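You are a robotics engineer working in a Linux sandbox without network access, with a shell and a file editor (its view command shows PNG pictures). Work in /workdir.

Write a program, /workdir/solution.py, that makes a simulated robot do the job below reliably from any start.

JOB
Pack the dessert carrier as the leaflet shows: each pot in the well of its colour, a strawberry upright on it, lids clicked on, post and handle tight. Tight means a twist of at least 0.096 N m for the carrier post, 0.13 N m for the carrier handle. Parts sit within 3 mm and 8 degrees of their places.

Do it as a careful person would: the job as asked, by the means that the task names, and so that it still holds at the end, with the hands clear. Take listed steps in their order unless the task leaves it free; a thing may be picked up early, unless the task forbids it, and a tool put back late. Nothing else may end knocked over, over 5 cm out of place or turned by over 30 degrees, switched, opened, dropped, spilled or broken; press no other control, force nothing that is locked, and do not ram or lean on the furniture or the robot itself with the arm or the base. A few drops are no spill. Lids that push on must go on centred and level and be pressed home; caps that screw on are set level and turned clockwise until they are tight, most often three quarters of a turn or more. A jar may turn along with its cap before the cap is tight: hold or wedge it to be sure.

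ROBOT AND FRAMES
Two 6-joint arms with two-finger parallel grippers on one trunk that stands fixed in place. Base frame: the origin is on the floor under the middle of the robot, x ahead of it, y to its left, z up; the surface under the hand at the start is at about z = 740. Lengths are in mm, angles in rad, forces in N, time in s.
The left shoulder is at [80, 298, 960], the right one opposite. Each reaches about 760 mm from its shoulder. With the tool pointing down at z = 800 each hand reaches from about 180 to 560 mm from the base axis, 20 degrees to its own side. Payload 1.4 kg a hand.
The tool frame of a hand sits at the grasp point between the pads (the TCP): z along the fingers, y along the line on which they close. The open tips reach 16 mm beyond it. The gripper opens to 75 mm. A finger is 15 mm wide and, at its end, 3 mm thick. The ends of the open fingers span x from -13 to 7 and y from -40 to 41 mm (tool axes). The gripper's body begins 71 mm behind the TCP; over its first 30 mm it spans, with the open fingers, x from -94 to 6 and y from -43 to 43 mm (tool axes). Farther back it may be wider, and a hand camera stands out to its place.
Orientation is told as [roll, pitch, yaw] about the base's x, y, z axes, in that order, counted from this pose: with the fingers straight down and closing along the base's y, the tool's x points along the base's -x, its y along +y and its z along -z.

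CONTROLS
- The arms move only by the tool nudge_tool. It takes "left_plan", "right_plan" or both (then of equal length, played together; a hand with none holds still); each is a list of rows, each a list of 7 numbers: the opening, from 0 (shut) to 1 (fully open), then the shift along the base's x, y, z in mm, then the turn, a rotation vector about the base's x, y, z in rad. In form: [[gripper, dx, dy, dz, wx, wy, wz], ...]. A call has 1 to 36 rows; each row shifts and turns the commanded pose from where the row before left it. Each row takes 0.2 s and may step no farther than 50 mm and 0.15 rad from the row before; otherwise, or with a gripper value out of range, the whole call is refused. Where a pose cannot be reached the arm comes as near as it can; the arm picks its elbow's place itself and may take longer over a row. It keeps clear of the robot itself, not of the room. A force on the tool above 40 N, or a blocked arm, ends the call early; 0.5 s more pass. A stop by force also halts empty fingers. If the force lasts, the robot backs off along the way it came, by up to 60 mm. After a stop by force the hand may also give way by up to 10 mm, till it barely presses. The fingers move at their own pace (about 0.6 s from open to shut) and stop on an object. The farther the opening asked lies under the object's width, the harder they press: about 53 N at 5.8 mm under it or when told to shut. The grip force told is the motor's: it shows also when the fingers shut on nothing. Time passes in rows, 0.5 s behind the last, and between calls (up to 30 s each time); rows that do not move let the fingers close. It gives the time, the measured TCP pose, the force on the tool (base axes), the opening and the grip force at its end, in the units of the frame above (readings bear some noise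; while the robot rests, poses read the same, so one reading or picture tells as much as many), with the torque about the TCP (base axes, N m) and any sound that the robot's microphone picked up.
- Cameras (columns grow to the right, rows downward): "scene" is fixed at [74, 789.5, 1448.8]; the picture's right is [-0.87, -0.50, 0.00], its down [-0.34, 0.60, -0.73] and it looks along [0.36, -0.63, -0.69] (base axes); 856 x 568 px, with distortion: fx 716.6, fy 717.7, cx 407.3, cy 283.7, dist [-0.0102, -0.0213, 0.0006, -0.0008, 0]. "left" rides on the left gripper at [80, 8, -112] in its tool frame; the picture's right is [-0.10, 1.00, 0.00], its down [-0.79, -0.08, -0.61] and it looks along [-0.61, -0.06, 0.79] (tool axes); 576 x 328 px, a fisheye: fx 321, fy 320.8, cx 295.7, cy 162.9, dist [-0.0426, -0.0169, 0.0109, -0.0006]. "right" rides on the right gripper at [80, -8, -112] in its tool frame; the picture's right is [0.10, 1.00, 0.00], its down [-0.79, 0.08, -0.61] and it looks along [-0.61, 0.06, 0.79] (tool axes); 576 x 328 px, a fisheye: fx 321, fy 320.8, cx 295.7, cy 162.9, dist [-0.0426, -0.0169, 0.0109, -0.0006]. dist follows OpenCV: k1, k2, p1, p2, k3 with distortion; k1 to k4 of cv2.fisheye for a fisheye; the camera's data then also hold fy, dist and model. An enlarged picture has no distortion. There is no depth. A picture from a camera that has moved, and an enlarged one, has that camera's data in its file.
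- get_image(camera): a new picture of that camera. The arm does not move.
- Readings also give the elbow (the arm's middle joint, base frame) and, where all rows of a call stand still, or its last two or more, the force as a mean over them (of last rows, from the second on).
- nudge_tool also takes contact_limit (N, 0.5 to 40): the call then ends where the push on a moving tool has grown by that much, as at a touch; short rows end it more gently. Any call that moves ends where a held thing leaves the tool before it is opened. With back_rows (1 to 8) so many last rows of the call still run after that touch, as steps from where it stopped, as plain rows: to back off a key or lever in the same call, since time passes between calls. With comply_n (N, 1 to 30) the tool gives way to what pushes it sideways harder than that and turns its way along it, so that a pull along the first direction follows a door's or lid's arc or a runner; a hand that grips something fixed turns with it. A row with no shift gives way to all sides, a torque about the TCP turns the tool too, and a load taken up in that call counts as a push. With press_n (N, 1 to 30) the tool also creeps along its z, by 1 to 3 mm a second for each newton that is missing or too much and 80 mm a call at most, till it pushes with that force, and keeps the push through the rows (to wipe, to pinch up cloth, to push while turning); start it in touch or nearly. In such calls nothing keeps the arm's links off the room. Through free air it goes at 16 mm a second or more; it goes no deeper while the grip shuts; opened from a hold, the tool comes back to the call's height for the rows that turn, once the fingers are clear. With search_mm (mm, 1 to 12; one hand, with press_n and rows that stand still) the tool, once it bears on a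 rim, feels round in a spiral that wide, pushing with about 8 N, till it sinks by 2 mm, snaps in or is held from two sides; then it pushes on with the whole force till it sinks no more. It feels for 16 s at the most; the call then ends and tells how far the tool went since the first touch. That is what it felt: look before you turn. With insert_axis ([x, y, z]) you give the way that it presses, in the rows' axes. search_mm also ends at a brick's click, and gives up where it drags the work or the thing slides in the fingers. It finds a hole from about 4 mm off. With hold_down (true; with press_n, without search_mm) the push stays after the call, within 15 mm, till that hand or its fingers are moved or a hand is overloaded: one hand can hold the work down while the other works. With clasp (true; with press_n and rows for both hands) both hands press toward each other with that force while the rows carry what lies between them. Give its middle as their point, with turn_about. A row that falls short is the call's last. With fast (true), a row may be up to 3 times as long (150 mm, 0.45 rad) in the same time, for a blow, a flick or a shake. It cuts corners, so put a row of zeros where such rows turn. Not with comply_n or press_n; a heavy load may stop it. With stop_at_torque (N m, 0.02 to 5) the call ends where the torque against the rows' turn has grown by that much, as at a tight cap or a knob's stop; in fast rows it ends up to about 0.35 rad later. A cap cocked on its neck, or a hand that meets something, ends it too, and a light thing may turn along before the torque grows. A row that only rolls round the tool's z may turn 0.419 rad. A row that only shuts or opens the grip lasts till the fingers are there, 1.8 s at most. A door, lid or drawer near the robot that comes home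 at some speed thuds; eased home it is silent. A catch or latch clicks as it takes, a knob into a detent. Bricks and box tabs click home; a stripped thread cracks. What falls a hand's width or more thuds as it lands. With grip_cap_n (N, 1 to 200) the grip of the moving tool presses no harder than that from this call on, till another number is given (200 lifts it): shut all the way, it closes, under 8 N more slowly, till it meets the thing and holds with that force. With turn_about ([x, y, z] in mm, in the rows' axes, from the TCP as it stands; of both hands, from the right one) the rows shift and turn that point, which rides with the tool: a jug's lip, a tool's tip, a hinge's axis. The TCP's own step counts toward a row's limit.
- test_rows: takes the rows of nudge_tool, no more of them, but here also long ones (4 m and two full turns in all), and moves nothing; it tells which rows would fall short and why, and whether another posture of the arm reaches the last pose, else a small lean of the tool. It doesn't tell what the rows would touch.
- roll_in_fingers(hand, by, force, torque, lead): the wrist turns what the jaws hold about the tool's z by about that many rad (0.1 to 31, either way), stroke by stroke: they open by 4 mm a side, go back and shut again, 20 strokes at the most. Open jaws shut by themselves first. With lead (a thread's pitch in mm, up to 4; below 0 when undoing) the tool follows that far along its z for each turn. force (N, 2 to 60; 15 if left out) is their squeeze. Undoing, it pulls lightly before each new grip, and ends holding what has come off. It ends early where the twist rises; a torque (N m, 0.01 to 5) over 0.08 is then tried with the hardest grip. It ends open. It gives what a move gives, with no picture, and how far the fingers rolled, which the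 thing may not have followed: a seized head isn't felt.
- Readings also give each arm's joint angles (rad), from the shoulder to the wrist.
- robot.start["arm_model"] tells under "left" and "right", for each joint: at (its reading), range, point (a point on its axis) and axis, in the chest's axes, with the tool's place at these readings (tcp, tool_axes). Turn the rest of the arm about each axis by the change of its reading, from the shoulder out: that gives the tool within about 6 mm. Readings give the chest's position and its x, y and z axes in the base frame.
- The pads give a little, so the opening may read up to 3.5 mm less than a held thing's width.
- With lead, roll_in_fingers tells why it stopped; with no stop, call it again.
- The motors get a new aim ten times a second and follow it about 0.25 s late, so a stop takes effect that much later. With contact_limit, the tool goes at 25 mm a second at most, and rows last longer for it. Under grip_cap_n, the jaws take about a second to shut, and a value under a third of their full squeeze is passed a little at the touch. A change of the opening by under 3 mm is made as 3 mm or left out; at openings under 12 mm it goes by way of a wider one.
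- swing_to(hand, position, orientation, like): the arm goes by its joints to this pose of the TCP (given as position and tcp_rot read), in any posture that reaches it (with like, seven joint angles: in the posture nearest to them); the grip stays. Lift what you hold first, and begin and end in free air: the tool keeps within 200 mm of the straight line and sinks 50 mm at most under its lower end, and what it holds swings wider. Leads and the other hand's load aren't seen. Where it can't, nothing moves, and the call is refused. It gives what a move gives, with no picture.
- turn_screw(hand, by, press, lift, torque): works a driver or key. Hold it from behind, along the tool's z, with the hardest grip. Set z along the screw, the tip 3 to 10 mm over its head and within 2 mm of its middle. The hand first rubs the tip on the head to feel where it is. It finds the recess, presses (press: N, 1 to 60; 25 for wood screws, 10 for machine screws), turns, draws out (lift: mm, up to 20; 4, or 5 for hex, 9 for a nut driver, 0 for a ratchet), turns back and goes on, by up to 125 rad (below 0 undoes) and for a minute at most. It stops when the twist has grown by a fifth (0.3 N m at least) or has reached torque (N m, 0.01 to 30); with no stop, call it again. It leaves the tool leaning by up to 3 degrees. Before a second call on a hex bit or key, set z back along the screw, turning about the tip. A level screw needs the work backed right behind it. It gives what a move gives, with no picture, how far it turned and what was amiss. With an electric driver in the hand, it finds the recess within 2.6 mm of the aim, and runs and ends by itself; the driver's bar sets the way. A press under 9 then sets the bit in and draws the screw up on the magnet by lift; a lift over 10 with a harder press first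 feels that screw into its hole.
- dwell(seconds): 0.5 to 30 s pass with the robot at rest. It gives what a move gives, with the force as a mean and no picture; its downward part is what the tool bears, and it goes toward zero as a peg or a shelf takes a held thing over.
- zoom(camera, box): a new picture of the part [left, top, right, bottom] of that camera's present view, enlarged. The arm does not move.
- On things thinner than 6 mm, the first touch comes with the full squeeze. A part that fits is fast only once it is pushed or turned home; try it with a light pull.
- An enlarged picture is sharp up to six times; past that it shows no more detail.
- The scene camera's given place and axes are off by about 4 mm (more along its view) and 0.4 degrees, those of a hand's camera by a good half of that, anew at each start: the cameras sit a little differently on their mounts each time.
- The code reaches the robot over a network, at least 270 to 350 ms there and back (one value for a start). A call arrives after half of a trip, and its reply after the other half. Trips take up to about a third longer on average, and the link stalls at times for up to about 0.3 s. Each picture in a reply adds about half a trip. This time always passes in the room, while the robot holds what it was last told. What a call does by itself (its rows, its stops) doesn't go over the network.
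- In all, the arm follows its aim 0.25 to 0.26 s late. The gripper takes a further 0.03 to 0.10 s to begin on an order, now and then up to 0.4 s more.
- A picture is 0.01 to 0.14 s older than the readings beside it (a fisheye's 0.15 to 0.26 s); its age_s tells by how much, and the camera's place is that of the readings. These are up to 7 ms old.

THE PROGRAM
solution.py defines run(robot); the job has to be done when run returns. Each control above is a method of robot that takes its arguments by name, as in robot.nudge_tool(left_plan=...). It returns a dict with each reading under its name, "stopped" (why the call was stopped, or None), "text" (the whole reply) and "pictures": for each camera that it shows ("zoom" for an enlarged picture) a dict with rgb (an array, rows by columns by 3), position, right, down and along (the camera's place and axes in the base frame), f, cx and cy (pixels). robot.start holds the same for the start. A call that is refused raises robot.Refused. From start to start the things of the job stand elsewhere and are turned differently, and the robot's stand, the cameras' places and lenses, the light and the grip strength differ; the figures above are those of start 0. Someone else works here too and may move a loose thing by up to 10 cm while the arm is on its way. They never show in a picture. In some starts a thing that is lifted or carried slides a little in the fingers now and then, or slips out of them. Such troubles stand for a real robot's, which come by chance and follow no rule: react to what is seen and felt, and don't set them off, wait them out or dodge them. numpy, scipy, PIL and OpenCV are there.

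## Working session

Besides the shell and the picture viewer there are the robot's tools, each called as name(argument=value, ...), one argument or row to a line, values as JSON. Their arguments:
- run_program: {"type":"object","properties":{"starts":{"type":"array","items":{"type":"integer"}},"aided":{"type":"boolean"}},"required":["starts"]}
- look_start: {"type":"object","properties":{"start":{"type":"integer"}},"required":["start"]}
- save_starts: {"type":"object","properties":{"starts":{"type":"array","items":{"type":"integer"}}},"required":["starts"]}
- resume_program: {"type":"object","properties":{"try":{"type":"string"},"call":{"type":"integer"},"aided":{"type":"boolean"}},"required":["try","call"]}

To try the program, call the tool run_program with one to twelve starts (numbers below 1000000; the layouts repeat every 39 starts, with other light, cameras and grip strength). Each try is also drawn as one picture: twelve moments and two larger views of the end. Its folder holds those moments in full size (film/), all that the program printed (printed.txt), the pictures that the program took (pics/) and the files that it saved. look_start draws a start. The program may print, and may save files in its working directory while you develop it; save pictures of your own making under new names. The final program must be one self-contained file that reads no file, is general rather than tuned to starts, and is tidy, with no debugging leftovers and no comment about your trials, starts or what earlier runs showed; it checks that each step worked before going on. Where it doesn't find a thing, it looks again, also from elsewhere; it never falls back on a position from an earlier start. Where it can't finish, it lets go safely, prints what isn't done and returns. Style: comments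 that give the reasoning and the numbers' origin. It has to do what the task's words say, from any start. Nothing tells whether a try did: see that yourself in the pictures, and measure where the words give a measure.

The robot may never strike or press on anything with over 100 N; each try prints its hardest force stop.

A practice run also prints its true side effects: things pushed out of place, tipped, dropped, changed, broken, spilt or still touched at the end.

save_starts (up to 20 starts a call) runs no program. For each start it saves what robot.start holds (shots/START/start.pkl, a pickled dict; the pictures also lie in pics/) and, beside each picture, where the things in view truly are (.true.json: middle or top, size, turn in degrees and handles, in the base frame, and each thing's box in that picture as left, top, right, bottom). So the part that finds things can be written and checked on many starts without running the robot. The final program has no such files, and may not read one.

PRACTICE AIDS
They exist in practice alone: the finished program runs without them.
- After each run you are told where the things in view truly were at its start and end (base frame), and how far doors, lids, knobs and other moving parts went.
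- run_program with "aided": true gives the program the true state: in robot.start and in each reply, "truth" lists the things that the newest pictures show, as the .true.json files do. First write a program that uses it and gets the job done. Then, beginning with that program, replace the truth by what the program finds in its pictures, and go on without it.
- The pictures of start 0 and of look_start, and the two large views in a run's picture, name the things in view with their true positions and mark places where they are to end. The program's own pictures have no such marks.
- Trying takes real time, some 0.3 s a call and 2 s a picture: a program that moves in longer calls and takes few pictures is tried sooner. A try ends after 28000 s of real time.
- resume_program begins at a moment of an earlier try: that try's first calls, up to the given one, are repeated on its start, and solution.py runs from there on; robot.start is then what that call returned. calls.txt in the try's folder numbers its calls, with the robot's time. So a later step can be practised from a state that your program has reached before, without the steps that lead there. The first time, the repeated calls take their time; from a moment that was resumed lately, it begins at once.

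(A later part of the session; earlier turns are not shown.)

```bash
cd /workdir && cat src/e_world.py
```

```text
# --------------------------------------------------------------- calibration

def calibrate(arms, base):
    """Fit both arms' error models to all the sightings of the base and of known places; gives the base's pose."""
    size = len(ERROR_SPREAD)
    data = [[np.array(column) for column in zip(*arm.sightings)] for arm in arms]

    def residuals(x):
        out = [x[:-3]]
        for k, arm in enumerate(arms):
            if arm.sightings:
                q, in_camera, whiten, known = data[k]
                place = np.where(np.isnan(known), upright(*x[-3:-1], yaw=x[-1]), known)
                seen = arm.tool(q, x[k * size:(k + 1) * size] * ERROR_SPREAD) @ arm.mount @ in_camera
                miss = np.c_[(seen - place)[:, :3, 3], rotvec(seen[:, :3, :3] @ place[:, :3, :3].transpose(0, 2, 1))]
                out.append(np.einsum("nij,nj->ni", whiten, miss).ravel())
        return np.concatenate(out)

    first = np.r_[np.ravel([arm.errors / ERROR_SPREAD for arm in arms]), base[:2, 3], yaw_of(base)]
    x = least_squares(residuals, first, loss="soft_l1", f_scale=2.0, x_scale="jac", max_nfev=15).x
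    for k, arm in enumerate(arms):
        arm.errors = x[k * size:(k + 1) * size] * ERROR_SPREAD
    return upright(*x[-3:-1], yaw=x[-1])


def note_sighting(view, frame, cover, known=np.full((4, 4), np.nan)):
    """Keep a sighting of the base, or of a known place; joint play adds about 0.8 mm and 3 mrad to the fit's doubt."""
    whiten = np.linalg.inv(np.linalg.cholesky(cover + np.diag([0.8, 0.8, 0.6, 0.003, 0.003, 0.003]) ** 2))
    view.arm.sightings.append((view.q, inv(view.frame) @ frame, whiten, known))


# ----------------------------------------------------------------- obstacles

# The slab on which the arms stand overhangs the table; its size is measured in pictures.
SLAB_FRONT, SLAB_END = 160.0, 430.0
SLAB = Body(rounded_box((120, SLAB_END, 30), 0.5, (SLAB_FRONT - 120, 0, 830)), GLOOM, ("table", "floor", "brown", "pink"), 400)


def column(body):
    """An upright prism, with a rounded rectangle for its ground plan, that holds the body."""
    flat = body.points[:, :2].astype(np.float32)
    centre, size, degrees = cv2.minAreaRect(flat)
    spare = size[0] * size[1] - cv2.contourArea(cv2.convexHull(flat))
    corner = min(np.sqrt(max(spare, 0) / (4 - np.pi)), min(size) / 2)
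    return np.array(centre), rot(np.radians(degrees) * UP)[:2, :2], np.array(size) / 2 - corner, corner, body.points[:, 2].max()


def beside(points, column):
    """How far points (x, y) lie outside a column's ground plan."""
    centre, axes, half, corner, _ = column
    local = abs((points - centre) @ axes) - half
    return norm(np.maximum(local, 0)) + np.minimum(local.max(-1), 0) - corner


def box_points(low, high, step):
    grid = np.stack(np.meshgrid(*(np.linspace(a, b, int((b - a) / step) + 2) for a, b in zip(low, high))), -1).reshape(-1, 3)
    return grid[((grid == low) | (grid == high)).any(1)]


def hand_points(opening):
    """Points on the fingers, the gripper's body and motor, and the camera with its bracket, as pictures show them."""
    fingers = np.array([a + share * (b - a) for side in (1, -1) for a, b in itertools.pairwise(finger(opening, side))
                        for share in np.linspace(0, 1, int((a[0, 2] - b[0, 2]) / 9) + 1, endpoint=False)])
    root = box_points((-95, opening / 2, -66), (-76, opening / 2 + 26, -50), 30)
    camera = apply(pose((88, 0, -122), rot([0, np.pi / 4, 0])), box_points((-12, -13, -12), (12, 13, 12), 20))
    return np.vstack([fingers.reshape(-1, 3), (fingers[:, :2] + fingers[:, 2:]).reshape(-1, 3) / 2, root, root * [1, -1, 1],
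                      box_points((-94, -43, -101), (7, 43, -66), 18), box_points((-74, -30, -200), (-14, 30, -125), 40),
                      box_points((8, -13, -128), (72, 13, -117), 27), camera])


WRIST_MOTOR = box_points((-146, -33, -203), (-84, 33, -133), 34)  # juts out, and does not roll with the tool


# ----------------------------------------------------------------- the world

DEV_FITS = []  # DEV
FARTHEST = 730.0  # from an arm's foot: nothing that lies further off can be a part of the job


class Thing:
    """A thing on the table, as far as the pictures bear it out, or in a hand, or packed."""

    def __init__(self, kind, frame, doubt):
        self.kind, self.frame, self.doubt, self.trust = kind, frame, doubt, 0.0
        self.view, self.latest = None, frame  # the last view of it, and its pose by that view alone
        self.hold = None  # its pose in the tool's frame, while it is held
        self.seat = None  # its pose in the base's frame, once it is packed
        self.turned = 0.0  # how far it has been screwed on
        self.inspected = False  # whether it has been seen from three sides since it last moved

    def solids(self):
        return placed(self.kind.solids, self.frame)

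    def middle(self):
        return apply(self.frame, UP * self.kind.height / 2)


class World:
    """Where everything is."""

    def __init__(self, robot):
        self.robot, self.arms = robot, [Arm(robot, name) for name in ("left", "right")]
        self.arms[0].partner, self.arms[1].partner = self.arms[::-1]
        self.base, self.kinds = None, list(KINDS)
        self.sighted, self.packed = [], []
        self.blanks = []  # (kind, place) of sightings that a closer look did not bear out
        self.bare, self.green = np.zeros((2, *GRID.shape[:2]), np.float32)  # where table and board have been seen
        self.votes = np.zeros((len(WELLS), len(FLAVOURS)))  # for each well's colour
        self.scenery = np.full(GRID.shape[:2], np.inf)  # how far off the leaflet and the like are

    def wanted(self, kind):
        """How many things of a kind should be lying on the table."""
        taken = self.packed + self.fallen() + [arm.held for arm in self.arms if arm.held]
        taken += [thing for thing in self.sighted if thing.kind is HANDLE and kind is LAID_HANDLE]
        return kind.number - sum(thing.kind.name == kind.name for thing in taken)

    def fallen(self):
        return [thing for thing in self.sighted if thing.kind is not thing.kind.upright]

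    def loose(self, *kinds):
        """The best attested things on the table."""
        return [thing for kind in kinds or self.kinds for thing in
                sorted((one for one in self.sighted if one.kind is kind), key=lambda one: -one.trust)[:max(self.wanted(kind), 0)]]

    def solids(self, without=()):
        things = self.loose() + self.fallen() + self.packed + ([self.base] if self.base else [])
        return [body for thing in things if thing not in without for body in thing.solids()]

    def stacked(self, frame):
        """What is packed in the same well as a place: it lies between the fingers, and is no obstacle."""
        return [thing for thing in self.packed if norm(thing.seat[:2, 3]) > 20 > norm((thing.frame - frame)[:2, 3])]

    def columns(self, without=()):
        feet = [Body(lathe([(50, -100), (50, 40)], arm.root)) for arm in self.arms]
        return [column(body) for body in self.solids(without) + self.board() + placed([SLAB], pose((3, 0, 0))) + feet]

    def clearance(self, arm, q, points, columns, enough=30.0):
        """For each posture of an arm: how near its wrist and some points of its tool come to anything."""
        parts = ((arm.tool(q), points), (arm.tool(q * (np.arange(6) != ROLL)), WRIST_MOTOR))
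        points = np.concatenate([one @ np.swapaxes(at[..., :3, :3], -1, -2) + at[..., None, :3, 3] for at, one in parts], -2)
        x, y, z = np.moveaxis(points, -1, 0)
        cell = np.moveaxis(((points[..., :2] - GRID[0, 0]) / GRID_STEP).astype(int).clip(0, np.array(GRID.shape[:2]) - 1), -1, 0)
        least = np.minimum(3 * (z - TABLE), enough)  # flat tops are known better than the places of things
        least = np.minimum(least, np.maximum(self.scenery[tuple(cell)], z - TABLE - 300))
        for one in columns:
            reach = abs(one[1]) @ one[2] + one[3] + enough
            near = (z < one[4] + enough) & (abs(x - one[0][0]) < reach[0]) & (abs(y - one[0][1]) < reach[1])
            if near.any():
                side, over = beside(points[near, :2], one), (z[near] - one[4]) * (3 if one[4] < TABLE + 10 else 1)
                least[near] = np.minimum(least[near], np.where(np.minimum(side, over) > 0, np.hypot(side, over), np.maximum(side, over)))
        return least.min(-1)

    def screens(self, view, point, reach, without=()):
        """The solids that may hide something within reach of a point."""
        eye, found = view.frame[:3, 3], []
        held = view.arm.held
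        solids = self.solids(without) + ([] if held in (None, *without) else placed(held.kind.solids, view.arm.tool(view.q) @ held.hold))
        for body in solids:
            middle = body.points.mean(0)
            share = (middle - eye) @ (point - eye) / norm(point - eye) ** 2
            if 0 < share < 1 and norm(eye + share * (point - eye) - middle) < reach + norm(body.points - middle).max():
                found.append(body)
        return found + [SLAB] * bool(eye[0] < SLAB_FRONT)

    def sight(self, view, thing, spread, screens=(), **options):
        """Fit a thing to a view, from where it is thought to be."""
        screens = [*screens, *self.screens(view, thing.middle(), thing.kind.radius, [thing, self.base])]
        return locate(view, thing.kind, thing.frame, spread, screens=screens, **options)

    def forget(self, thing):
        self.sighted = [one for one in self.sighted if one is not thing]

    def dismiss(self, thing):
        self.forget(thing)
        self.blanks.append((thing.kind.upright, thing.frame[:2, 3]))

    def dismissed(self, kind, places):
        return np.any([norm(places - place) < 25 for one, place in self.blanks if one is kind], 0)

    def move_base(self, frame):
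        self.base.frame = frame
        for thing in self.packed:
            thing.frame = frame @ thing.seat

    def note_wells(self, view, base):
        """Count the colours on the wells' rings while they are empty; older views fade, as the base may turn."""
        if not any(thing.kind in POTS.values() for thing in self.packed):
            uv = view.project(apply(base, [lathe([(31.5, 12)], well) for well in WELLS]))
            self.votes = 0.7 * self.votes + np.transpose([(view.share((name,), uv) * view.visible(uv)).sum(1) for name in FLAVOURS])

    def well(self, colour):
        """The well of a colour, by the order of the four that the pictures bear out best."""
        order = max(itertools.permutations(range(len(WELLS))), key=lambda order: self.votes[order, range(len(WELLS))].sum())
        return WELLS[order[FLAVOURS.index(colour)]]

    def note_bare(self, view):
        self.bare = np.maximum(self.bare, ground(view, ("table",), 0)[0])
        self.green = np.maximum(self.green, ground(view, ("green",), BOARD_TOP)[0])

    def note_lifted(self, thing):
        """Where a thing stood on the table itself, the table is bare."""
        if thing.frame[2, 3] < TABLE + 3:
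            self.bare[beside(GRID, column(thing.solids()[0])) < 9] = 1

    def board(self):
        """The green board that the post comes on, and its two pegs; nothing if it has not been seen."""
        cells = GRID[largest_patch(cv2.erode(self.green, np.ones((3, 3))) > 0.5)]
        if len(cells) < 250:
            return []
        centre, axes, half = column(Body(np.c_[cells, cells[:, 0]]))[:3]
        along = axes[:, half.argmax()]
        frame = upright(*centre, yaw=np.arctan2(along[1], along[0]))
        return placed([Body(rounded_box((100, 35, 4), 1, (0, 0, 4)))]
                      + [Body(lathe([(5, 8), (5, 22)], (x, 0, 0))) for x in (-PEG_OFFSET, PEG_OFFSET)], frame)

    def table_top(self):
        """The bare table on the grid, without stray patches of its colour."""
        _, labels, stats, _ = cv2.connectedComponentsWithStats((self.bare > 0.5).astype(np.uint8))
        return (labels > 0) & (stats[labels, cv2.CC_STAT_AREA] > 0.1 * (labels > 0).sum())

    def workspace(self, margin):
        """The part of the grid where the things of the job can be: within the table's outline, and not too far off."""
        on_table = within(GRID[self.table_top()].astype(np.float32), GRID.reshape(-1, 2), margin).reshape(GRID.shape[:2])
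        return on_table & (np.min([norm(GRID - arm.root[:2]) for arm in self.arms], 0) < FARTHEST)

    def map_scenery(self):
        """Great patches at the back where no table shows are the leaflet and the like: note how far away they are."""
        top = self.table_top()
        unknown = ~top & np.maximum.accumulate(top)
        for one in self.columns():
            unknown &= beside(GRID, one) > 25
        great = cv2.morphologyEx(unknown.astype(np.uint8), cv2.MORPH_OPEN, ring(0, 60)(around(60)).astype(np.uint8))
        outside, inside = (cv2.distanceTransform(mask, cv2.DIST_L2, 5) * GRID_STEP for mask in (1 - great, great))
        self.scenery = np.maximum(outside, 3.0 * (inside < 14))  # the fringe is mostly shadow: tight, but not barred

    def observe(self, view):
        """Bring the map of loose things up to date with a view."""
        self.note_bare(view)
        eye, plate = view.frame[:3, 3], column(self.base.solids()[0])
        free = self.workspace(0)
        for one in self.fallen():
            free &= norm(GRID - one.frame[:2, 3]) > one.kind.radius + 10
        for kind in filter(self.wanted, self.kinds):
            where = free & ~self.dismissed(kind, GRID) & (beside(GRID, plate) > 10 if kind in POTS.values() else True)
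            for score, frame in kind.spot(view, PROOF[kind][0], where):
                known = [one for one in self.sighted if one.kind is kind and norm(one.frame[:2, 3] - frame[:2, 3]) < 26 + 0.3 * kind.radius]
                frame = self.supported(view, kind, frame)
                screens = self.screens(view, apply(frame, UP * kind.height / 2), kind.radius, known)
                fit = locate(view, kind, frame, (6, 1.5, 0.005, 0.1), (6, 4, 2.5), screens)
                if kind is POST and not proven(kind, fit):  # on its peg it may lean by 9 degrees; the marks find its tip
                    away, tip = heading(np.arctan2(*(frame[:3, 3] - eye)[1::-1])), pose(UP * kind.height)
                    fit = best_fit(locate(view, kind, nudged(frame @ tip, np.r_[0, 0, 0, lean * away]) @ inv(tip),
                                          (6, 1.5, 0.02, 0), (6, 4, 2.5), screens) for lean in (-0.13, 0.13))
                shaded = frame[0, 3] < SLAB_FRONT + 40  # the slab's shadow blurs outlines
                if proven(kind, fit, 0.8 if shaded else 1) and not self.dismissed(kind, fit.frame[:2, 3]):
                    ray = fit.frame[:3, 3] - eye
                    doubt = 0.01 * norm(ray) ** 2 / abs(ray[2]) * np.sqrt(sum(body.count for body in kind.bodies) / fit.count)
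                    self.merge(known[0] if known else None, Thing(kind, fit.frame, doubt), view)
            for thing in [one for one in self.sighted if one.kind is kind and one.view is not view]:
                self.miss(thing, view)

    def miss(self, thing, view):
        """Trust a thing less that should have been spotted in a view; forget it only if its very colour is gone."""
        eye, middle = view.frame[:3, 3], thing.middle()
        rim = middle + lathe([(thing.kind.radius + 10, 0)])[::9]
        if (norm(middle - eye) < min(480, 2 * (eye - middle)[2]) and view.visible(view.project(rim)).all()
                and not any(body.covers(eye, rim).any() for body in self.screens(view, middle, thing.kind.radius, [thing]))
                and not proven(thing.kind, self.sight(view, thing, (4, 1, 0.005, 0.05)))):
            height, region, names, _ = thing.kind.marks[0]
            area = around(thing.kind.radius + 10).reshape(-1, 2)
            marked = apply(thing.frame @ inv(thing.kind.rests), np.insert(area[region(area)], 2, height, axis=1))
            thing.trust -= 1.5 if view.share(names, view.project(marked)).mean() < 0.35 else 0.4 * thing.trust
            if thing.trust <= 0:
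                self.forget(thing)

    def merge(self, known, seen, view):
        if known is None:
            known = seen
            self.sighted.append(seen)
        else:
            seen.frame = aligned(seen.frame, known.frame, seen.kind.period)
            step = gap(seen.frame, known.frame)
            # The nearer picture counts for much more, since its errors are not independent of the others'.
            share = known.doubt ** 4 / (known.doubt ** 4 + seen.doubt ** 4)
            known.frame, known.doubt = nudged(known.frame, share * step), min(known.doubt, seen.doubt)
        known.trust, known.view, known.latest = min(known.trust + 1, 2.5), view, seen.frame

    def supported(self, view, kind, frame):
        """A spotted thing's pose, drawn up the line of sight if it turns out to rest on the slate or the board."""
        ray = view.frame[:3, 3] - frame[:3, 3]
        if kind is BERRY:
            higher = shifted(frame, ray * MAT_TOP / ray[2])
            uv = view.project(higher[:3, 3] + lathe([(18, 0)]))
            dark, table = (view.share(names, uv).mean() for names in (GLOOM, ("table",)))
            return higher if dark > table else frame
        if kind is LAID_HANDLE:
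            higher = shifted(frame, ray * BOARD_TOP / ray[2])
            weight = apply(higher, (0, -7, 0))[:2]
            return higher if any(beside(weight, column(body)) < 3 for body in self.board()) else frame
        return frame

    # -- fallen things

    def strays(self, kind, views):
        """The points where some views agree on a patch of a kind's colour that nothing on the map accounts for, best first."""
        fall = FALLS[kind]
        alike = [one for one in self.loose() + self.packed if one.kind in FALLS and FALLS[one.kind].colour == fall.colour]
        for view in views:
            view.classes["stray"] = view.classes[fall.colour].copy()
            for body in (body for one in alike + [self.base] * (fall.colour == "white") for body in one.solids()):
                outline = view.project(body.outline(view.frame[:3, 3])[0])
                if view.visible(outline).any():
                    cv2.fillPoly(view.classes["stray"], [np.rint(outline).astype(np.int32)], 0)
                    cv2.polylines(view.classes["stray"], [np.rint(outline).astype(np.int32)], True, 0, 7)
        inner, outer = (ring(*radii)(around(fall.patch + 20)).astype(np.float32)
                        for radii in ((0, fall.patch), (fall.patch + 8, fall.patch + 20)))
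        columns, heights, scores = self.columns(), np.arange(8, 100, 9), []
        support = np.max([(beside(GRID, one) < fall.width / 2) * (one[4] - TABLE) for one in columns if one[4] < 830], 0)
        for height in heights:
            share, seen = np.sum([ground(view, ("stray",), height) for view in views], 0)
            score = average(share / np.maximum(seen, 1.5), inner / inner.sum() - outer / outer.sum())
            scores.append(score * (height < support + fall.width / 2 + 12))
        scores, found = np.array(scores) * (self.workspace(10) & (self.scenery > 0) & ~self.dismissed(kind, GRID)), []
        while len(found) < 4 and scores.max() > 0.04:
            level, *cell = np.unravel_index(scores.argmax(), scores.shape)
            found.append(np.r_[GRID[tuple(cell)], TABLE + heights[level]])
            say("stray", kind.name, round(scores.max(), 2), found[-1])  # DEV
            scores[:, norm(GRID - GRID[tuple(cell)]) < fall.patch + 30] = 0
        return found

    def fit_any_way(self, kind, views, point):
        """The kind and frame of a thing that some views show round a point, however it lies; None if they show none."""
        fall, fits = FALLS[kind], []
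        screens = [self.screens(view, point, fall.patch, [self.base, *self.stacked(pose(point))]) for view in views]
        for tilt, turn in np.radians(fall.rests):
            for yaw in RING[::3 if kind is POST else 6 if tilt % np.pi or kind is BERRY else len(RING)]:
                centre = pose(point, rot(yaw * UP) @ rot([0, tilt, 0]) @ rot(turn * UP))

                def own(x, shift=0.0):
                    return shifted(nudged(centre, x[:6]), shift) @ pose(-UP * fall.middle)

                hiding = [placed(bodies, inv(own(np.zeros(6)))) + fall.bodies * (kind is POST) for bodies in screens]
                # Each view may be a millimetre or two adrift of the others.
                fit = Fit(lambda x: [(view, inv(view.frame) @ own(x, x[6 + 3 * k:9 + 3 * k]), fall.bodies, hiding[k])
                                     for k, view in enumerate(views)], [8] * 3 + [0.25] * 3 + [1.2] * 3 * len(views), (16, 8, 4, 2))
                fit.frame = own(fit.x)
                if kind in POTS.values() and self.upside_down(views, fit.frame):
                    fit.frame = fit.frame @ pose(UP * (2 + FLUFF_TOP), DOWN_AXES)
                fit.found = self.resting(kind, fit.frame)
                fits += [fit] * bool(fit.found)
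        fit = max(fits, key=lambda one: one.score, default=None)
        say("anyway", kind.name, point, fit and (round(fit.support, 2), fit.count, fit.frame[:3, 2], fit.found[1][:3, 3], np.round(fit.score), np.round(max([f.score for f in fits if (f.found[0] is kind) != (fit.found[0] is kind)], default=-99))))  # DEV
        DEV_FITS[:] = fits  # DEV
        return fit.found if fit and fit.support > (0.7 if kind is BERRY else 0.45) and fit.count > 30 else None

    @staticmethod
    def upside_down(views, frame):
        """Whether a pot's biscuit base, the end that differs more from its middle, is at the top of a frame."""
        outward, colours = lathe([(1, 0)]) @ frame[:3, :3].T, []
        for view in views:
            eye = view.frame[:3, 3] - frame[:3, 3]
            uv = view.project(apply(frame, lathe([(24.9, z) for z in (6, 27, 47)]))).reshape(3, -1, 2)
            facing = (outward @ eye > 0.35 * norm(eye)) & view.visible(uv).all(0)
            colours.append(log_colour(view.colours(uv[:, facing]), view.table))
        colours = np.concatenate(colours, -1)
        low, middle, high = np.median(colours, -1).T * [1, 1, 0.3] if colours.size else np.zeros((3, 3))
        return norm(high - middle) > norm(low - middle)

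    def resting(self, kind, frame):
        """For a thing whose own frame has any tilt: the fitting kind and its level frame; None if nothing bears it up there."""
        axis, middle = frame[:3, 2] * (np.sign(frame[2, 2]) if kind is PACK else 1), apply(frame, UP * FALLS[kind].middle)
        degrees = round(np.degrees(np.arccos(axis[2].clip(-1, 1))))
        degrees = 0 if degrees < (20 if kind is BERRY else 7) else 180 if degrees > 168 else degrees
        fallen = tilted(kind, degrees)
        height = middle[2] - apply(fallen.lying, UP * FALLS[kind].middle)[2] - TABLE
        tops = [one[4] - TABLE for one in self.columns() if one[4] < 830 and beside(middle[:2], one) < fallen.radius]
        if not -6 < height < max([MAT_TOP] + tops) + 5:
            return None
        level = upright(*middle[:2], TABLE + height * (height > 3.5), np.arctan2(axis[1], axis[0]))
        return fallen if degrees else kind, level
```

```bash
cd /workdir && head -c 29000 src/f_hands.py
```

```text
# ------------------------------------------------------------------ handling

LEANS = np.array([-0.33, -0.18, 0.0, 0.13, 0.26, 0.4, 0.55, 0.7, 0.8, 0.89, 0.96, 1.08])
LEAN_COSTS = 8 * (LEANS - 0.26) ** 2  # a slight lean gives the best view and the most room behind the fingers
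YAWS = np.linspace(0, 2 * np.pi, 36, endpoint=False)


class Grip(NamedTuple):
    """How a kind of thing is held, in mm and N."""
    low: float      # the finger tips' height over its underside
    depth: float    # the tool's z at which its axis crosses the pads
    width: float
    opening: float  # of the fingers on their way to it
    force: float
    yaws: tuple = tuple(YAWS)
    aside: float = 0.0  # from its axis to the pads, away from the camera


GRIPS = {BASE: Grip(18.5, 10, 8, 30, 200), POST: Grip(70, 3, 18, 44, 40), PACK: Grip(51, 4, 54, 75, 30),
         **dict.fromkeys(POTS.values(), Grip(32, 4, 54, 75, 20)), BERRY: Grip(6.5, 10, 27, 39, 1),
         LID: Grip(14, 8, 49.6, 70, 1), DISC: Grip(6, 9, 32, 56, 40),
         HANDLE: Grip(27, 7, 20, 42, 40, (0, np.pi)), LAID_HANDLE: Grip(3, 8, 18.5, 38, 40, (0, np.pi), 26)}
# A lying handle can also be moved, though not passed on, by its bar's other end or by its stem:
# (aside, yaw, and the least and greatest lean at which the fingers clear the rest of it).
SPARE_HOLDS = [(-29, 0, 0.4, 2), (-29, np.pi, 0.4, 2), (-25, np.pi / 2, 0.5, 2), (28, -np.pi / 2, -1, 0.85)]
# Under the lowest cap the fingers shut slowly enough not to dent fruit, and stop at anything from 0.5 to 5.5 N.
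# Under 2 N a thing swivels between them, and over 4.6 N a lid is too oval for its pot.
SQUEEZES = {BERRY: (1.9, np.inf), LID: (1.9, 4.6)}
# Where to try next when a part does not go into its hole: each try covers about 1.3 mm round itself.
PECKS = [np.zeros(3)] + [radius * heading((k + radius / 4) * np.pi / 3) for radius in (2.0, 3.8) for k in range(6)]
HAND_LENGTH = WRIST + TCP_FROM_WRIST[2]
LOOK_BACK = 70.0  # from this far back along the fingers the camera sees all of a thing and what is round it
# Lookouts (azimuth, reach, lean, turn) that cover an arm's half of the table, and others for a second look.
# The first shows the slab's corner, and the last what lies close to the slab.
LOOKOUTS = [(0.0, 190, 0, 1.3), (0.75, 200), (0.4, 330, 0.22), (-0.15, 340, 0.22), (-0.05, 190), (-0.75, 250), (-0.3, 210, 0, -1.1)]
OTHER_LOOKOUTS = [(0.3, 200, 0, -1.5), (1.2, 260), (0.9, 380, 0.2, -1.0), (0.1, 400, 0.2, 1.0),
                  (-0.2, 400, 0.2, -1.0), (-0.7, 400, 0.25), (-0.9, 330, 0.1, 1.2)]
BLOCKED = 100.0  # a cost that rules a pose out
TOUCH = 2.0  # N; enough to overcome the joints' uneven friction, and far under the 7 N that dents fruit


def grasp(grip, yaw, lean):
    """The tool's pose in the frame of an upright thing."""
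    axes = hand_axes(yaw, lean)
    tips = finger(0, 1)[0] @ axes.T
    return pose(-axes @ [2.0, 0, grip.depth] * [1, 1, 0] + UP * (grip.low - tips[:, 2].min()) + grip.aside * heading(yaw), axes)


def grasps(grip, yaws):
    return np.array([[grasp(grip, yaw, lean) for yaw in yaws] for lean in LEANS])


def holds(kind):
    """The ways to take a thing from the table, by lean and yaw, and a cost that rules some of them out."""
    shapes = grasps(GRIPS[kind], GRIPS[kind].yaws)
    barred = np.zeros(shapes.shape[:2])
    for aside, yaw, least, most in SPARE_HOLDS * (kind is LAID_HANDLE):
        shapes = np.hstack([shapes, grasps(GRIPS[kind]._replace(aside=aside), [yaw])])
        barred = np.c_[barred, BLOCKED * ((LEANS < least) | (LEANS > most))]
    return shapes, barred


@functools.cache
def tilted(kind, degrees):
    """The kind of a thing whose top has tipped toward +x; its frame is level, and under the place to grip it."""
    fall = FALLS[kind]
    lying = pose(axes=rot([0, np.radians(degrees), 0])) @ pose(-UP * fall.middle)
    points = np.vstack([body.points for body in placed(kind.bodies if kind is BERRY else kind.solids, lying)])
    middle, symmetric = -points[:, 2].min(), degrees == 180
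    lying = shifted(lying, UP * middle)
    fallen = Kind(kind.name, 1, norm(points[:, :2]).max(), np.ptp(points[:, 2]), placed(fall.bodies, lying), [],
                  placed(kind.solids, lying), None if symmetric else 2 * np.pi, stacked=kind is POST)
    fallen.upright, fallen.lying, PROOF[fallen] = kind, lying, (0, 0.4, 14)
    if kind is BERRY:
        fallen.bodies, *fallen.looks = (placed(bodies, lying) for bodies in (kind.bodies, *kind.looks))
    GRIPS[fallen] = Grip(max(middle - 8.5, 2.5), 8, fall.width, min(fall.width + 16 + 5 * (fall.width > 50), OPEN), GRIPS[kind].force,
                         tuple(YAWS) if symmetric else tuple(YAWS[::3]) if kind is BERRY else (0, np.pi))
    return fallen


def righted(kind, hold):
    """How nearly upright a fallen thing can be put down, turned about the jaws' line: a cost, its kind then and its hold."""
    fall, points = FALLS[kind.upright], hand_points(GRIPS[kind].width + 9)
    if not kind.period:
        hold = hold @ upright(0, 0, 0, yaw_of(inv(hold)))
    askew = abs(hold[1, 0])  # what lies askew between the jaws can only be taken to a better place
    goals = [((tilt / 14) ** 2, tilt) for tilt in range(0, fall.rights + 1, 5) if askew < 0.25]
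    for cost, degrees in goals + [(20 + 4 * askew, fall.rests[0][0])]:
        goal = tilted(kind.upright, degrees)
        tool = goal.lying @ inv(kind.lying) @ inv(hold)
        if apply(tool, points)[:, 2].min() > 1.3 and -0.85 < np.arctan2(-tool[2, 0], -tool[2, 2]) < 1.1:
            return cost, goal, inv(tool)
    return 25, kind, hold


def righting_costs(kind):
    return np.array([[righted(kind, inv(shape))[0] for shape in row] for row in holds(kind)[0]])


def backed(tool, distance):
    return tool @ pose((0, 0, -distance))


def raised(tools, height):
    return pose(UP * height) @ tools


def load_points(kind, hold):
    return apply(hold, np.vstack([body.points[::4] for body in kind.solids]))


class Hands(World):
    """Planning, and moving things from place to place."""

    def rate(self, arm, tools, opening, columns, way):
        """The cost of working at each of some poses; way(tools) lists the poses on the way there."""
        path = np.stack([tools, *way(tools)], -3)
        q = arm.solve(path)
        room = arm.room(q).min(-1)
        cost, fine = np.full(room.shape, BLOCKED), room > 0
        if fine.any():
            clear = self.clearance(arm, q[fine], hand_points(opening), columns).min(-1)
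            cost[fine] = (np.where(clear > 2.5, (np.maximum(16 - clear, 0) / 7) ** 2, BLOCKED)
                          + (np.maximum(0.3 - room[fine], 0) / 0.25) ** 2 + 0.15 * q[fine][:, 0, ROLL] ** 2
                          + (np.maximum(0.9 - q[fine][:, 0, ELBOW], 0) / 0.1) ** 2)  # a stretched arm is hard to steer
        return cost

    def hovering(self, arm, tools):
        """Where to look from before a grasp: further back, leaning no more than 0.55, the camera in front of the slab."""
        excess = np.maximum(np.arcsin(-tools[..., 2, 0]) - 0.55, 0)
        hover = backed(tools, LOOK_BACK + HAND_LENGTH)
        hover[..., :3, :3] = hover[..., :3, :3] @ turns(1, excess)
        hover = backed(hover, -HAND_LENGTH)
        hover[..., 2, 3] += HAND_LENGTH * excess
        cameras, grasped = (hover @ arm.mount)[..., :3, 3], tools[..., :3, 3]
        swing = turns(1, (np.maximum(SLAB_FRONT + 11 - cameras[..., 0], 0) / (cameras - grasped)[..., 2]).clip(0, 0.6))
        hover[..., :3, 3] -= grasped
        hover[..., :3, :] = swing @ hover[..., :3, :]
        hover[..., :3, 3] += grasped
        return hover

    def rate_pick(self, arm, thing, tools, more=(), gone=()):
        """The cost of picking a thing up at each of some poses, with more columns in the way and some things gone."""
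        hover, columns = self.hovering(arm, tools), self.columns([thing, *self.stacked(thing.frame), *gone]) + list(more)
        costs = self.rate(arm, tools, GRIPS[thing.kind].opening, columns,
                          lambda t: [backed(t, 24), backed(t, 50), hover, raised(t, 35)])
        cameras = hover @ arm.mount
        _, down, along = np.einsum("...ji,...j->i...", cameras[..., :3, :3], thing.middle() - cameras[..., :3, 3])
        unseen = (down / along < -0.45) | (cameras[..., 0, 3] < SLAB_FRONT + 5)
        return costs + 0.05 * abs(hover - backed(tools, LOOK_BACK))[..., 0, 3] + BLOCKED * unseen

    def rate_put(self, arm, kind, target, tools, entry):
        return self.rate(arm, tools, GRIPS[kind].width + 9, self.columns(self.stacked(target)),
                         lambda t: [backed(t, 25), backed(t, 50), raised(t, entry / 2), raised(t, entry + 14)])

    @staticmethod
    def bulk(arm):
        """Points on the hand and on what it holds."""
        points = hand_points(max(arm.opening, arm.width))
        return np.vstack([points, load_points(arm.held.kind, arm.held.hold)]) if arm.held else points

    def roomy(self, arm, tool, clear):
        q = arm.solve(tool)
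        return arm.room(q) > 0 and self.clearance(arm, q, self.bulk(arm), self.columns([arm.held])) > clear

    def travel(self, arm, goal):
        """Go to a pose, rising on the way as far as it takes to stay clear of everything."""
        start, points, columns, best = arm.tool(), self.bulk(arm), self.columns([arm.held]), None
        # On a long way it keeps above all the loose parts, whether the map has them or not.
        drop = -min((points @ end[2, :3]).min() for end in (start, goal))
        least = (TABLE + PACK.height + 20 + drop) * (norm(gap(goal, start)[:2]) > 60)
        for height in np.unique(np.maximum((0, 830, 865, 900, 940, 980, 1020), least)):
            up, over = arm.above(start, height), arm.above(goal, height)
            legs = [arm.line(start, up), arm.sweep(arm.solve(up), arm.solve(over)), arm.line(over, goal)]
            clear = self.clearance(arm, np.vstack(legs), points, columns)
            gone = np.r_[0, np.cumsum(norm(np.diff(arm.tool(np.vstack(legs))[:, :3, 3], axis=0)))]
            # Close quarters at either end can't be helped; away from the ends the hand needs 26 mm.
            short = (np.minimum(26, np.minimum(clear[0] + 0.12 * gone, clear[-1] + 0.12 * (gone[-1] - gone))) - clear).max()
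            if best is None or short < best[0] - 1:
                best = short, legs
            if short < 3:
                break
        say("travel", arm.name, height, round(best[0], 1), goal[:3, 3])  # DEV
        arm.parked = False
        gently = arm.held and arm.held.kind.upright in SQUEEZES  # what is so lightly held must not be flung about
        if not arm.glide(*best[1], speed=24 if gently else 46):
            raise Trouble(f"the {arm.name} arm did not get to its goal")

    def lookout(self, arm, azimuth, reach, lean=0.0, turn=0.0):
        """A pose high over the table; azimuth and turn count outward from straight ahead."""
        return pose(arm.root * [1, 1, 0] + reach * heading(-arm.side * azimuth) + 1020 * UP,
                    hand_axes(-arm.side * (azimuth + turn), lean))

    def park(self, *arms):
        for arm in arms:
            if not arm.parked:
                self.travel(arm, self.lookout(arm, 0.5, 220))
                arm.parked = True

    def use(self, arm):
        self.park(arm.partner)

    # -- finding things

    def scan(self, arm, places):
        self.use(arm)
        views = []
        for place in places:
            self.travel(arm, self.lookout(arm, *place))
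            views.append(arm.look())
        return views

    def survey(self):
        """Look the table over, calibrate cameras and arms on the base, and map the things."""
        for arm in self.arms:
            arm.opening = OPEN
        views = []
        for arm in self.arms:
            views += self.scan(arm, LOOKOUTS)
            arm.calibrate_mount(views[-len(LOOKOUTS):][2:5])
        self.calibrate_on(views)
        for arm in self.arms:
            if not self.base:
                views += self.scan(arm, OTHER_LOOKOUTS)
                self.calibrate_on(views[-len(OTHER_LOOKOUTS):])
        if not self.base:
            raise Trouble("the carrier base is not to be seen")
        for arm in self.arms:
            self.use(arm)
            for turn, height, lean in ((-1.1, 1050, 0.3), (0, 1020, 0.25), (1.1, 1050, 0.3), (0, 1080, 0.0)):
                goal = self.eyeing(arm, self.base.frame[:3, 3], turn, height, lean)
                if goal is not None:
                    self.travel(arm, goal)
                    views.append(arm.look())
                    self.calibrate_on(views[-1:])
        for view in views[0], views[len(LOOKOUTS)]:
            self.sight_slab(view)
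        self.base.frame = calibrate(self.arms, self.base.frame)
        for view in views:
            view.frame = view.arm.tool(view.q) @ view.arm.mount
            self.note_bare(view)
        for view in views:
            keep("survey", view)  # DEV
            self.observe(view)
        self.map_scenery()
        say("world", [(t.kind.name[:4], *map(int, t.frame[:3, 3]), t.trust) for t in self.sighted], self.base.frame[:2, 3])  # DEV

    @staticmethod
    def sight_slab(view):
        """The base alone leaves the map up to 2 cm adrift; the slab's corners, whose places are known, anchor it."""
        view.frame = view.arm.tool(view.q) @ view.arm.mount
        corner = pose((SLAB_FRONT, -view.arm.side * SLAB_END, 830))
        fit = Fit(lambda x: [(view, inv(view.frame) @ nudged(corner, x) @ inv(corner), [SLAB], [])],
                  [20, 20, 10, 0.02, 0.02, 0.03], (24, 12, 6, 3, 2))
        say("slab", round(fit.support, 2), fit.count, fit.x * DEG)  # DEV
        if fit.count > 50:
            note_sighting(view, nudged(corner, fit.x), fit.cover, corner)

    def eyeing(self, arm, point, turn, height, lean):
        """A pose with the camera at a height and a point in clear view; None if there is none within reach."""
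        azimuth = np.arctan2(*(point - arm.root)[1::-1])
        for more in np.arange(0, 0.8, 0.1):
            axes = hand_axes(azimuth + turn * (1 - more), lean + more)
            ray = axes @ [-0.35, 0, 1]  # passes between the picture's edge and the finger tips
            tool = pose(point + ray * (height - point[2]) / ray[2] - axes @ arm.mount[:3, 3], axes)
            if self.roomy(arm, tool, 25) and tool[2, 3] > 880:
                return tool
        return None

    def calibrate_on(self, views):
        """Find the base in some views, by its colours or where it is thought to be, and refit the arms to it."""
        for view in views:
            guesses = [frame for _, frame in BASE.spot(view, 0.4)] + ([self.base.frame] if self.base else [])
            fits = [locate(view, BASE, guess, (20, 20, 0.15, 0.15), (12, 8, 5, 3, 2)) for guess in guesses]
            fit = max((fit for fit in fits if fit.support > 0.5 and fit.count > 100), key=lambda fit: fit.score, default=None)
            say("cal", view.arm.name, fit and (round(fit.support, 2), fit.count, fit.x * DEG))  # DEV
            if fit:
                self.base = self.base or Thing(BASE, upright(*fit.frame[:2, 3], yaw=yaw_of(fit.frame)), 0)
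                frame = aligned(fit.frame, self.base.frame, BASE.period)
                note_sighting(view, frame, fit.cover)
                self.note_wells(view, frame)
        if self.base:
            self.base.frame = calibrate(self.arms, self.base.frame)

    def look_for(self, kinds, number):
        """Until so many things of some kinds are known, look round, then for fallen ones, and then from elsewhere."""
        def missing():
            return len(self.loose(*kinds)) < number

        for places in (LOOKOUTS, OTHER_LOOKOUTS):
            views = []
            for arm, place in itertools.product(sorted(self.arms, key=lambda one: one.parked), places):
                if missing():
                    views += self.scan(arm, [place])
                    self.observe(views[-1])
            if missing() and kinds[0] in FALLS:
                for point in self.strays(kinds[0], views):
                    if missing():
                        self.recover(Thing(kinds[0], pose(point - UP * kinds[0].height / 2), 0))

    def search(self, *kinds):
        """The things of some kinds on the table; there has to be one."""
        self.look_for(kinds, 1)
        if not self.loose(*kinds):
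            raise Trouble(f"no {kinds[0].name} is to be seen")
        return self.loose(*kinds)

    def take_stock(self):
        """Look for all that the map lacks, since it may be in the way."""
        for kind in KINDS:
            self.look_for([kind], self.wanted(kind))

    def inspect(self, thing):
        """Look at a thing from three sides, and map it however it lies; False if it is not about."""
        kind, point = thing.kind.upright, thing.middle()
        self.empty_hands()
        self.sighted = [one for one in self.sighted
                        if one.kind.upright is not kind or norm((one.middle() - point)[:2]) > FALLS[kind].patch + 12]
        goals = {}
        for arm in sorted(self.arms, key=lambda one: norm((point - one.root)[:2])):
            arm.opening = OPEN
            goals[arm] = [goal for turn in (-1.2, 0, 1.2) if (goal := self.eyeing(arm, point, turn, 1010, 0.3)) is not None]
        arm, views = max(goals, key=lambda one: min(len(goals[one]), 2)), []
        self.use(arm)
        for goal in goals[arm]:
            self.travel(arm, goal)
            views.append(arm.look())
            keep("inspect " + kind.name, views[-1], point)  # DEV
        for place in [one for one in self.strays(kind, views) if norm((one - point)[:2]) < 115][:2] if len(views) > 1 else []:
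            found = self.fit_any_way(kind, views, place)
            if found:
                thing.kind, thing.frame, thing.doubt, thing.trust, thing.inspected = *found, 3, 2.5, True
                self.sighted.append(thing)
                return True
        self.dismiss(thing)
        return False

    def fit_base(self, view, unsure=None):
        """Fit the base, with all that is surely packed on it, to a view."""
        parts, to_camera, guess = [], inv(view.frame), self.base.frame
        for thing in [self.base] + [thing for thing in self.packed if thing is not unsure and thing.kind is not BERRY]:
            # Whatever stands on the base and overlaps it in the picture is in front of it.
            point = thing.middle() if thing is not self.base else 2 * guess[:3, 3] - view.frame[:3, 3]
            screens = self.screens(view, point, 1.5 * thing.kind.radius, [thing, self.base])
            parts.append((inv(guess) @ thing.frame, thing.kind.bodies, placed(screens, inv(thing.frame)) + thing.kind.own_screens))
        fit = Fit(lambda x: [(view, to_camera @ nudged(guess, x) @ seat, *rest) for seat, *rest in parts],
                  [4, 4, 3, 0.008, 0.008, 0.03])
        fit.frame, fit.good = nudged(guess, fit.x), fit.support > 0.4 and fit.count >= 30
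        say("base", round(fit.support, 2), fit.count, fit.x * DEG, np.sqrt(np.diag(fit.cover)) * DEG)  # DEV
        keep("base", view, fit.frame, [(t.kind.name, t.seat) for t in self.packed], view.arm.held and (view.arm.held.kind.name, view.arm.held.hold), fit.seen)  # DEV
        return fit

    def sight_base(self, view, unsure=None):
        """The base's pose as this very view has it, so that the arm's errors cancel in what is aimed at it."""
        fit = self.fit_base(view, unsure)
        if not fit.good:
            raise Trouble("the carrier base is not where it was")
        self.base.latest = fit.frame
        self.move_base(upright(*fit.frame[:2, 3], yaw=yaw_of(fit.frame)))
        self.note_wells(view, fit.frame)
        return fit.frame

    def resurvey(self):
        """Look the table over anew; the base too may have been moved."""
        views = [view for arm in self.arms for view in self.scan(arm, LOOKOUTS)]
        before, fits, self.blanks = self.base.frame, [], []
        disc = next((thing for thing in self.packed if thing.kind is DISC), None)
        for view in views:
            guesses = [before] + [frame for _, frame in BASE.spot(view, 0.3)[:1]]
            if disc:  # it hides the base's rings, but tells where its middle is
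                guesses += [upright(*frame[:2, 3], yaw=yaw_of(before) + turn) for turn in np.arange(-0.6, 0.7, 0.3)
                            for _, frame in DISC.spot(view, PROOF[DISC][0], level=disc.seat[2, 3])[:1]]
            for frame in guesses:
                self.move_base(aligned(frame, before, BASE.period))
                fits.append(self.fit_base(view))
        best = max(fits, key=lambda fit: fit.good * fit.count * fit.support)
        self.move_base(upright(*best.frame[:2, 3], yaw=yaw_of(best.frame)) if best.good else before)
        for view in views:
            self.observe(view)
        self.take_stock()

    @staticmethod
    def sight_held(view):
        """Measure how the thing sits in the hand: the pads centre it, but it may slide down or tip between them.

        Gives how far, in mm, its underside has moved from where it was thought to be.
        """
        thing, to_camera, fits = view.arm.held, inv(view.arm.mount), []
        down = -view.arm.tool(view.q)[2, :3] * [1, 0, 1]
        looks, screens = ([HELD_LOOKS[thing.kind]], []) if thing.kind in HELD_LOOKS else (thing.kind.looks, thing.kind.own_screens)
        for slide, tip, bodies in itertools.product((0, 4, 8, 13), (0, -0.14, 0.14), looks):
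            guess = nudged(pose(), np.r_[slide * down, 0, tip, 0]) @ thing.hold
            fit = Fit(lambda x: [(view, to_camera @ nudged(pose(), x) @ guess, bodies, screens)], [2, 0.6, 2, 0.01, 0.04, 0.01])
            fit.frame, fit.score = nudged(pose(), fit.x) @ guess, fit.score - 5 * bool(slide or tip)
            fits.append(fit)
        fit, before = best_fit(fits), thing.hold
        say("held", thing.kind.name, round(fit.support, 2), fit.count, gap(fit.frame, before) * DEG, fits.index(fit) // len(thing.kind.looks))  # DEV
        keep("held " + thing.kind.name, view, fit.frame, fit.seen, before)  # DEV
        if fit.support > 0.4:
            thing.hold = fit.frame
        return norm(gap(thing.hold, before)[:3])

    # -- taking and putting

    def take(self, arm, thing, shape):
        """Take hold of a thing at the tool pose `shape` in its frame; False if it is not where it was thought."""
        self.use(arm)
        arm.opening, planned = GRIPS[thing.kind].opening, thing.frame
        self.travel(arm, self.hovering(arm, planned @ shape))
        view = arm.look()
        keep("hover " + thing.kind.name, view, thing.frame)  # DEV
        if thing in self.sighted:
            self.observe(view)
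            if thing.view is not view:
                fit = self.sight(view, thing, (6, 1.5, 0.005, 0.1))
                say("unspotted", round(fit.support, 2), fit.count)  # DEV
                if not proven(thing.kind, fit, 0.8):  # less proof is needed where it was seen before
                    self.forget(thing)
                    return False
                thing.latest = fit.frame
            thing.frame = thing.latest
        else:
            self.sight_base(view, None if thing.kind is HANDLE else thing)  # over the disc there is little else to go by
        say("hover", thing.kind.name, gap(thing.frame, planned) * DEG)  # DEV
        way = arm.solve(np.array([backed(thing.frame @ shape, back) for back in (0, 24, 50)]))
        if (norm(gap(thing.frame, planned)[:2]) > 12 or norm(gap(thing.frame, planned)[3:]) > 0.25
                or self.clearance(arm, way, self.bulk(arm), self.columns([thing, *self.stacked(thing.frame)])).min() < 0):
            return False
        if not self.reach_for(arm, thing, shape, (3, 0.6 if thing in self.packed and thing.kind is BERRY else 2, 0.005, 0.03)):
            self.move(arm, self.hovering(arm, thing.frame @ shape), 20)
            return False
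        if thing in self.sighted:
            self.note_lifted(thing)
            self.forget(thing)
        thing.inspected = False
        return True

    def reach_for(self, arm, thing, shape, spread, screens=()):
        """Close in on a thing, look again from just in front of it, and shut the fingers."""
        self.move(arm, backed(thing.frame @ shape, 24), 20)
        view, grip = arm.look(), GRIPS[thing.kind]
        fit = self.sight(view, thing, spread, screens)
        keep("near " + thing.kind.name, view, fit.frame, fit.seen)  # DEV
        say("near", round(fit.support, 2), fit.count, fit.x * DEG)  # DEV
        eye, rim = view.frame[:3, 3], apply(thing.frame, lathe([(thing.kind.radius, 0)]))
        hidden = eye[0] < SLAB_FRONT and SLAB.covers(eye, rim).any()
        if fit.support > 0.35 and not hidden:
            thing.frame = fit.frame
        elif not hidden and (eye - thing.middle())[2] > 0.35 * norm(eye - thing.middle()):  # a grazing view proves nothing
            return False
        if grip.opening - grip.width < 18:
            arm.settle(backed(thing.frame @ shape, 18), within=1.5, tilt=0.03, height=4)
        self.move(arm, thing.frame @ shape, 12)
        miss = arm.settle(thing.frame @ shape, within=1.5, tilt=0.03, height=1.2)
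        say("miss", miss * DEG) if norm(miss[:3]) > 3 else 0  # DEV
        if norm(miss[:3]) > 0.2 * thing.kind.height:
            return False
        arm.rest()
        self.pinch(arm, thing.kind)
        thing.hold = inv(arm.tool()) @ thing.frame
        off = apply(thing.hold, UP * (grip.low + 5))[1]
        say("grip", thing.kind.name, arm.width, arm.squeeze, round(off, 1), miss * DEG)  # DEV
        if not -7 < arm.width - grip.width < 4:
            arm.grip(grip.opening)
            return False
        thing.hold[1, 3] -= off  # the pads have centred it
        arm.held = thing
        return True

    @staticmethod
    def pinch(arm, kind):
        """Shut the fingers on a thing; where they stop depends on where they set out, so a poor squeeze is tried anew."""
        grip, (least, most) = GRIPS[kind], SQUEEZES.get(kind.upright, (0, np.inf))
        arm.grip(0, grip.force)
        for wider in (9.0, 9.9, 10.8, 9.45):
            say("pinch", arm.width, arm.squeeze) if kind.upright in SQUEEZES else 0  # DEV
            if least <= arm.squeeze <= most or arm.width < grip.width - 7:
                break
            arm.grip(grip.width + wider)
            arm.grip(0, grip.force)

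    def move(self, arm, goal, speed):
        if not arm.glide(arm.line(arm.tool(), goal), speed=speed):
            raise Trouble(f"the {arm.name} arm did not get to its goal")

    def lift(self, arm, height=35):
        self.move(arm, raised(arm.tool(), height), 12)
        self.check_hold(arm)

    @staticmethod
    def still_holds(arm):
        if arm.squeeze < 0.6:  # under the lowest cap the fingers don't close any further by themselves
            arm.grip(0, 3)
        return arm.width > GRIPS[arm.held.kind].width - 7

    def check_hold(self, arm):
        if not self.still_holds(arm):
            raise Trouble(f"the {arm.held.kind.name} slipped out")

    @staticmethod
    def put_poses(thing, target, yaws=YAWS):
        return np.array([target @ upright(0, 0, 0, yaw) @ inv(thing.hold) for yaw in yaws])

    @staticmethod
    def height_over(arm, target):
        return (arm.tool() @ arm.held.hold)[2, 3] - target[2, 3]

    def lower(self, arm, target, entry=0.0, within=2.0):
        """Set the held thing down at a pose; `entry` mm above it, it has to find a hole to within so many mm."""
        thing, place = arm.held, target[:3, 3]
        for tried, offset in enumerate(PECKS):
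            if not tried or self.sight_held(arm.look()) > 2:
                self.move(arm, raised(target @ inv(thing.hold), entry + 6), 14)
            point = thing.hold[:3, 3]
            arm.aim(point, place + offset + UP * entry, within)
            if not arm.dip(point, place[2] + max(entry - 6, -0.5), TOUCH):
                raise Trouble(f"the {thing.kind.name} met something on its way down")
            say("dip", offset[:2], gap(arm.tool() @ arm.held.hold, target) * DEG, arm.force)  # DEV
            # Hanging on the rim it reads up to 2.5 mm lower than it is, as the fingers and the links give.
            if not entry or self.height_over(arm, target) < entry - 3.8:
                break
            arm.dip(point, place[2] + entry + 6)
        else:
            raise Trouble(f"the {thing.kind.name} does not go into its place")
        if entry > 6:
            heights = np.linspace(self.height_over(arm, target), -0.5, int(entry / 6) + 3)[1:]
            path = np.array([arm.sunk(point, place + UP * height) for height in heights])
            if not arm.follow(path, False, arm.push(path[-1], TOUCH, point)):
                raise Trouble(f"the {thing.kind.name} met something on its way down")
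            say("lower", gap(arm.tool() @ arm.held.hold, target) * DEG, arm.force)  # DEV
        self.check_hold(arm)

    def let_go(self, arm, ba
```

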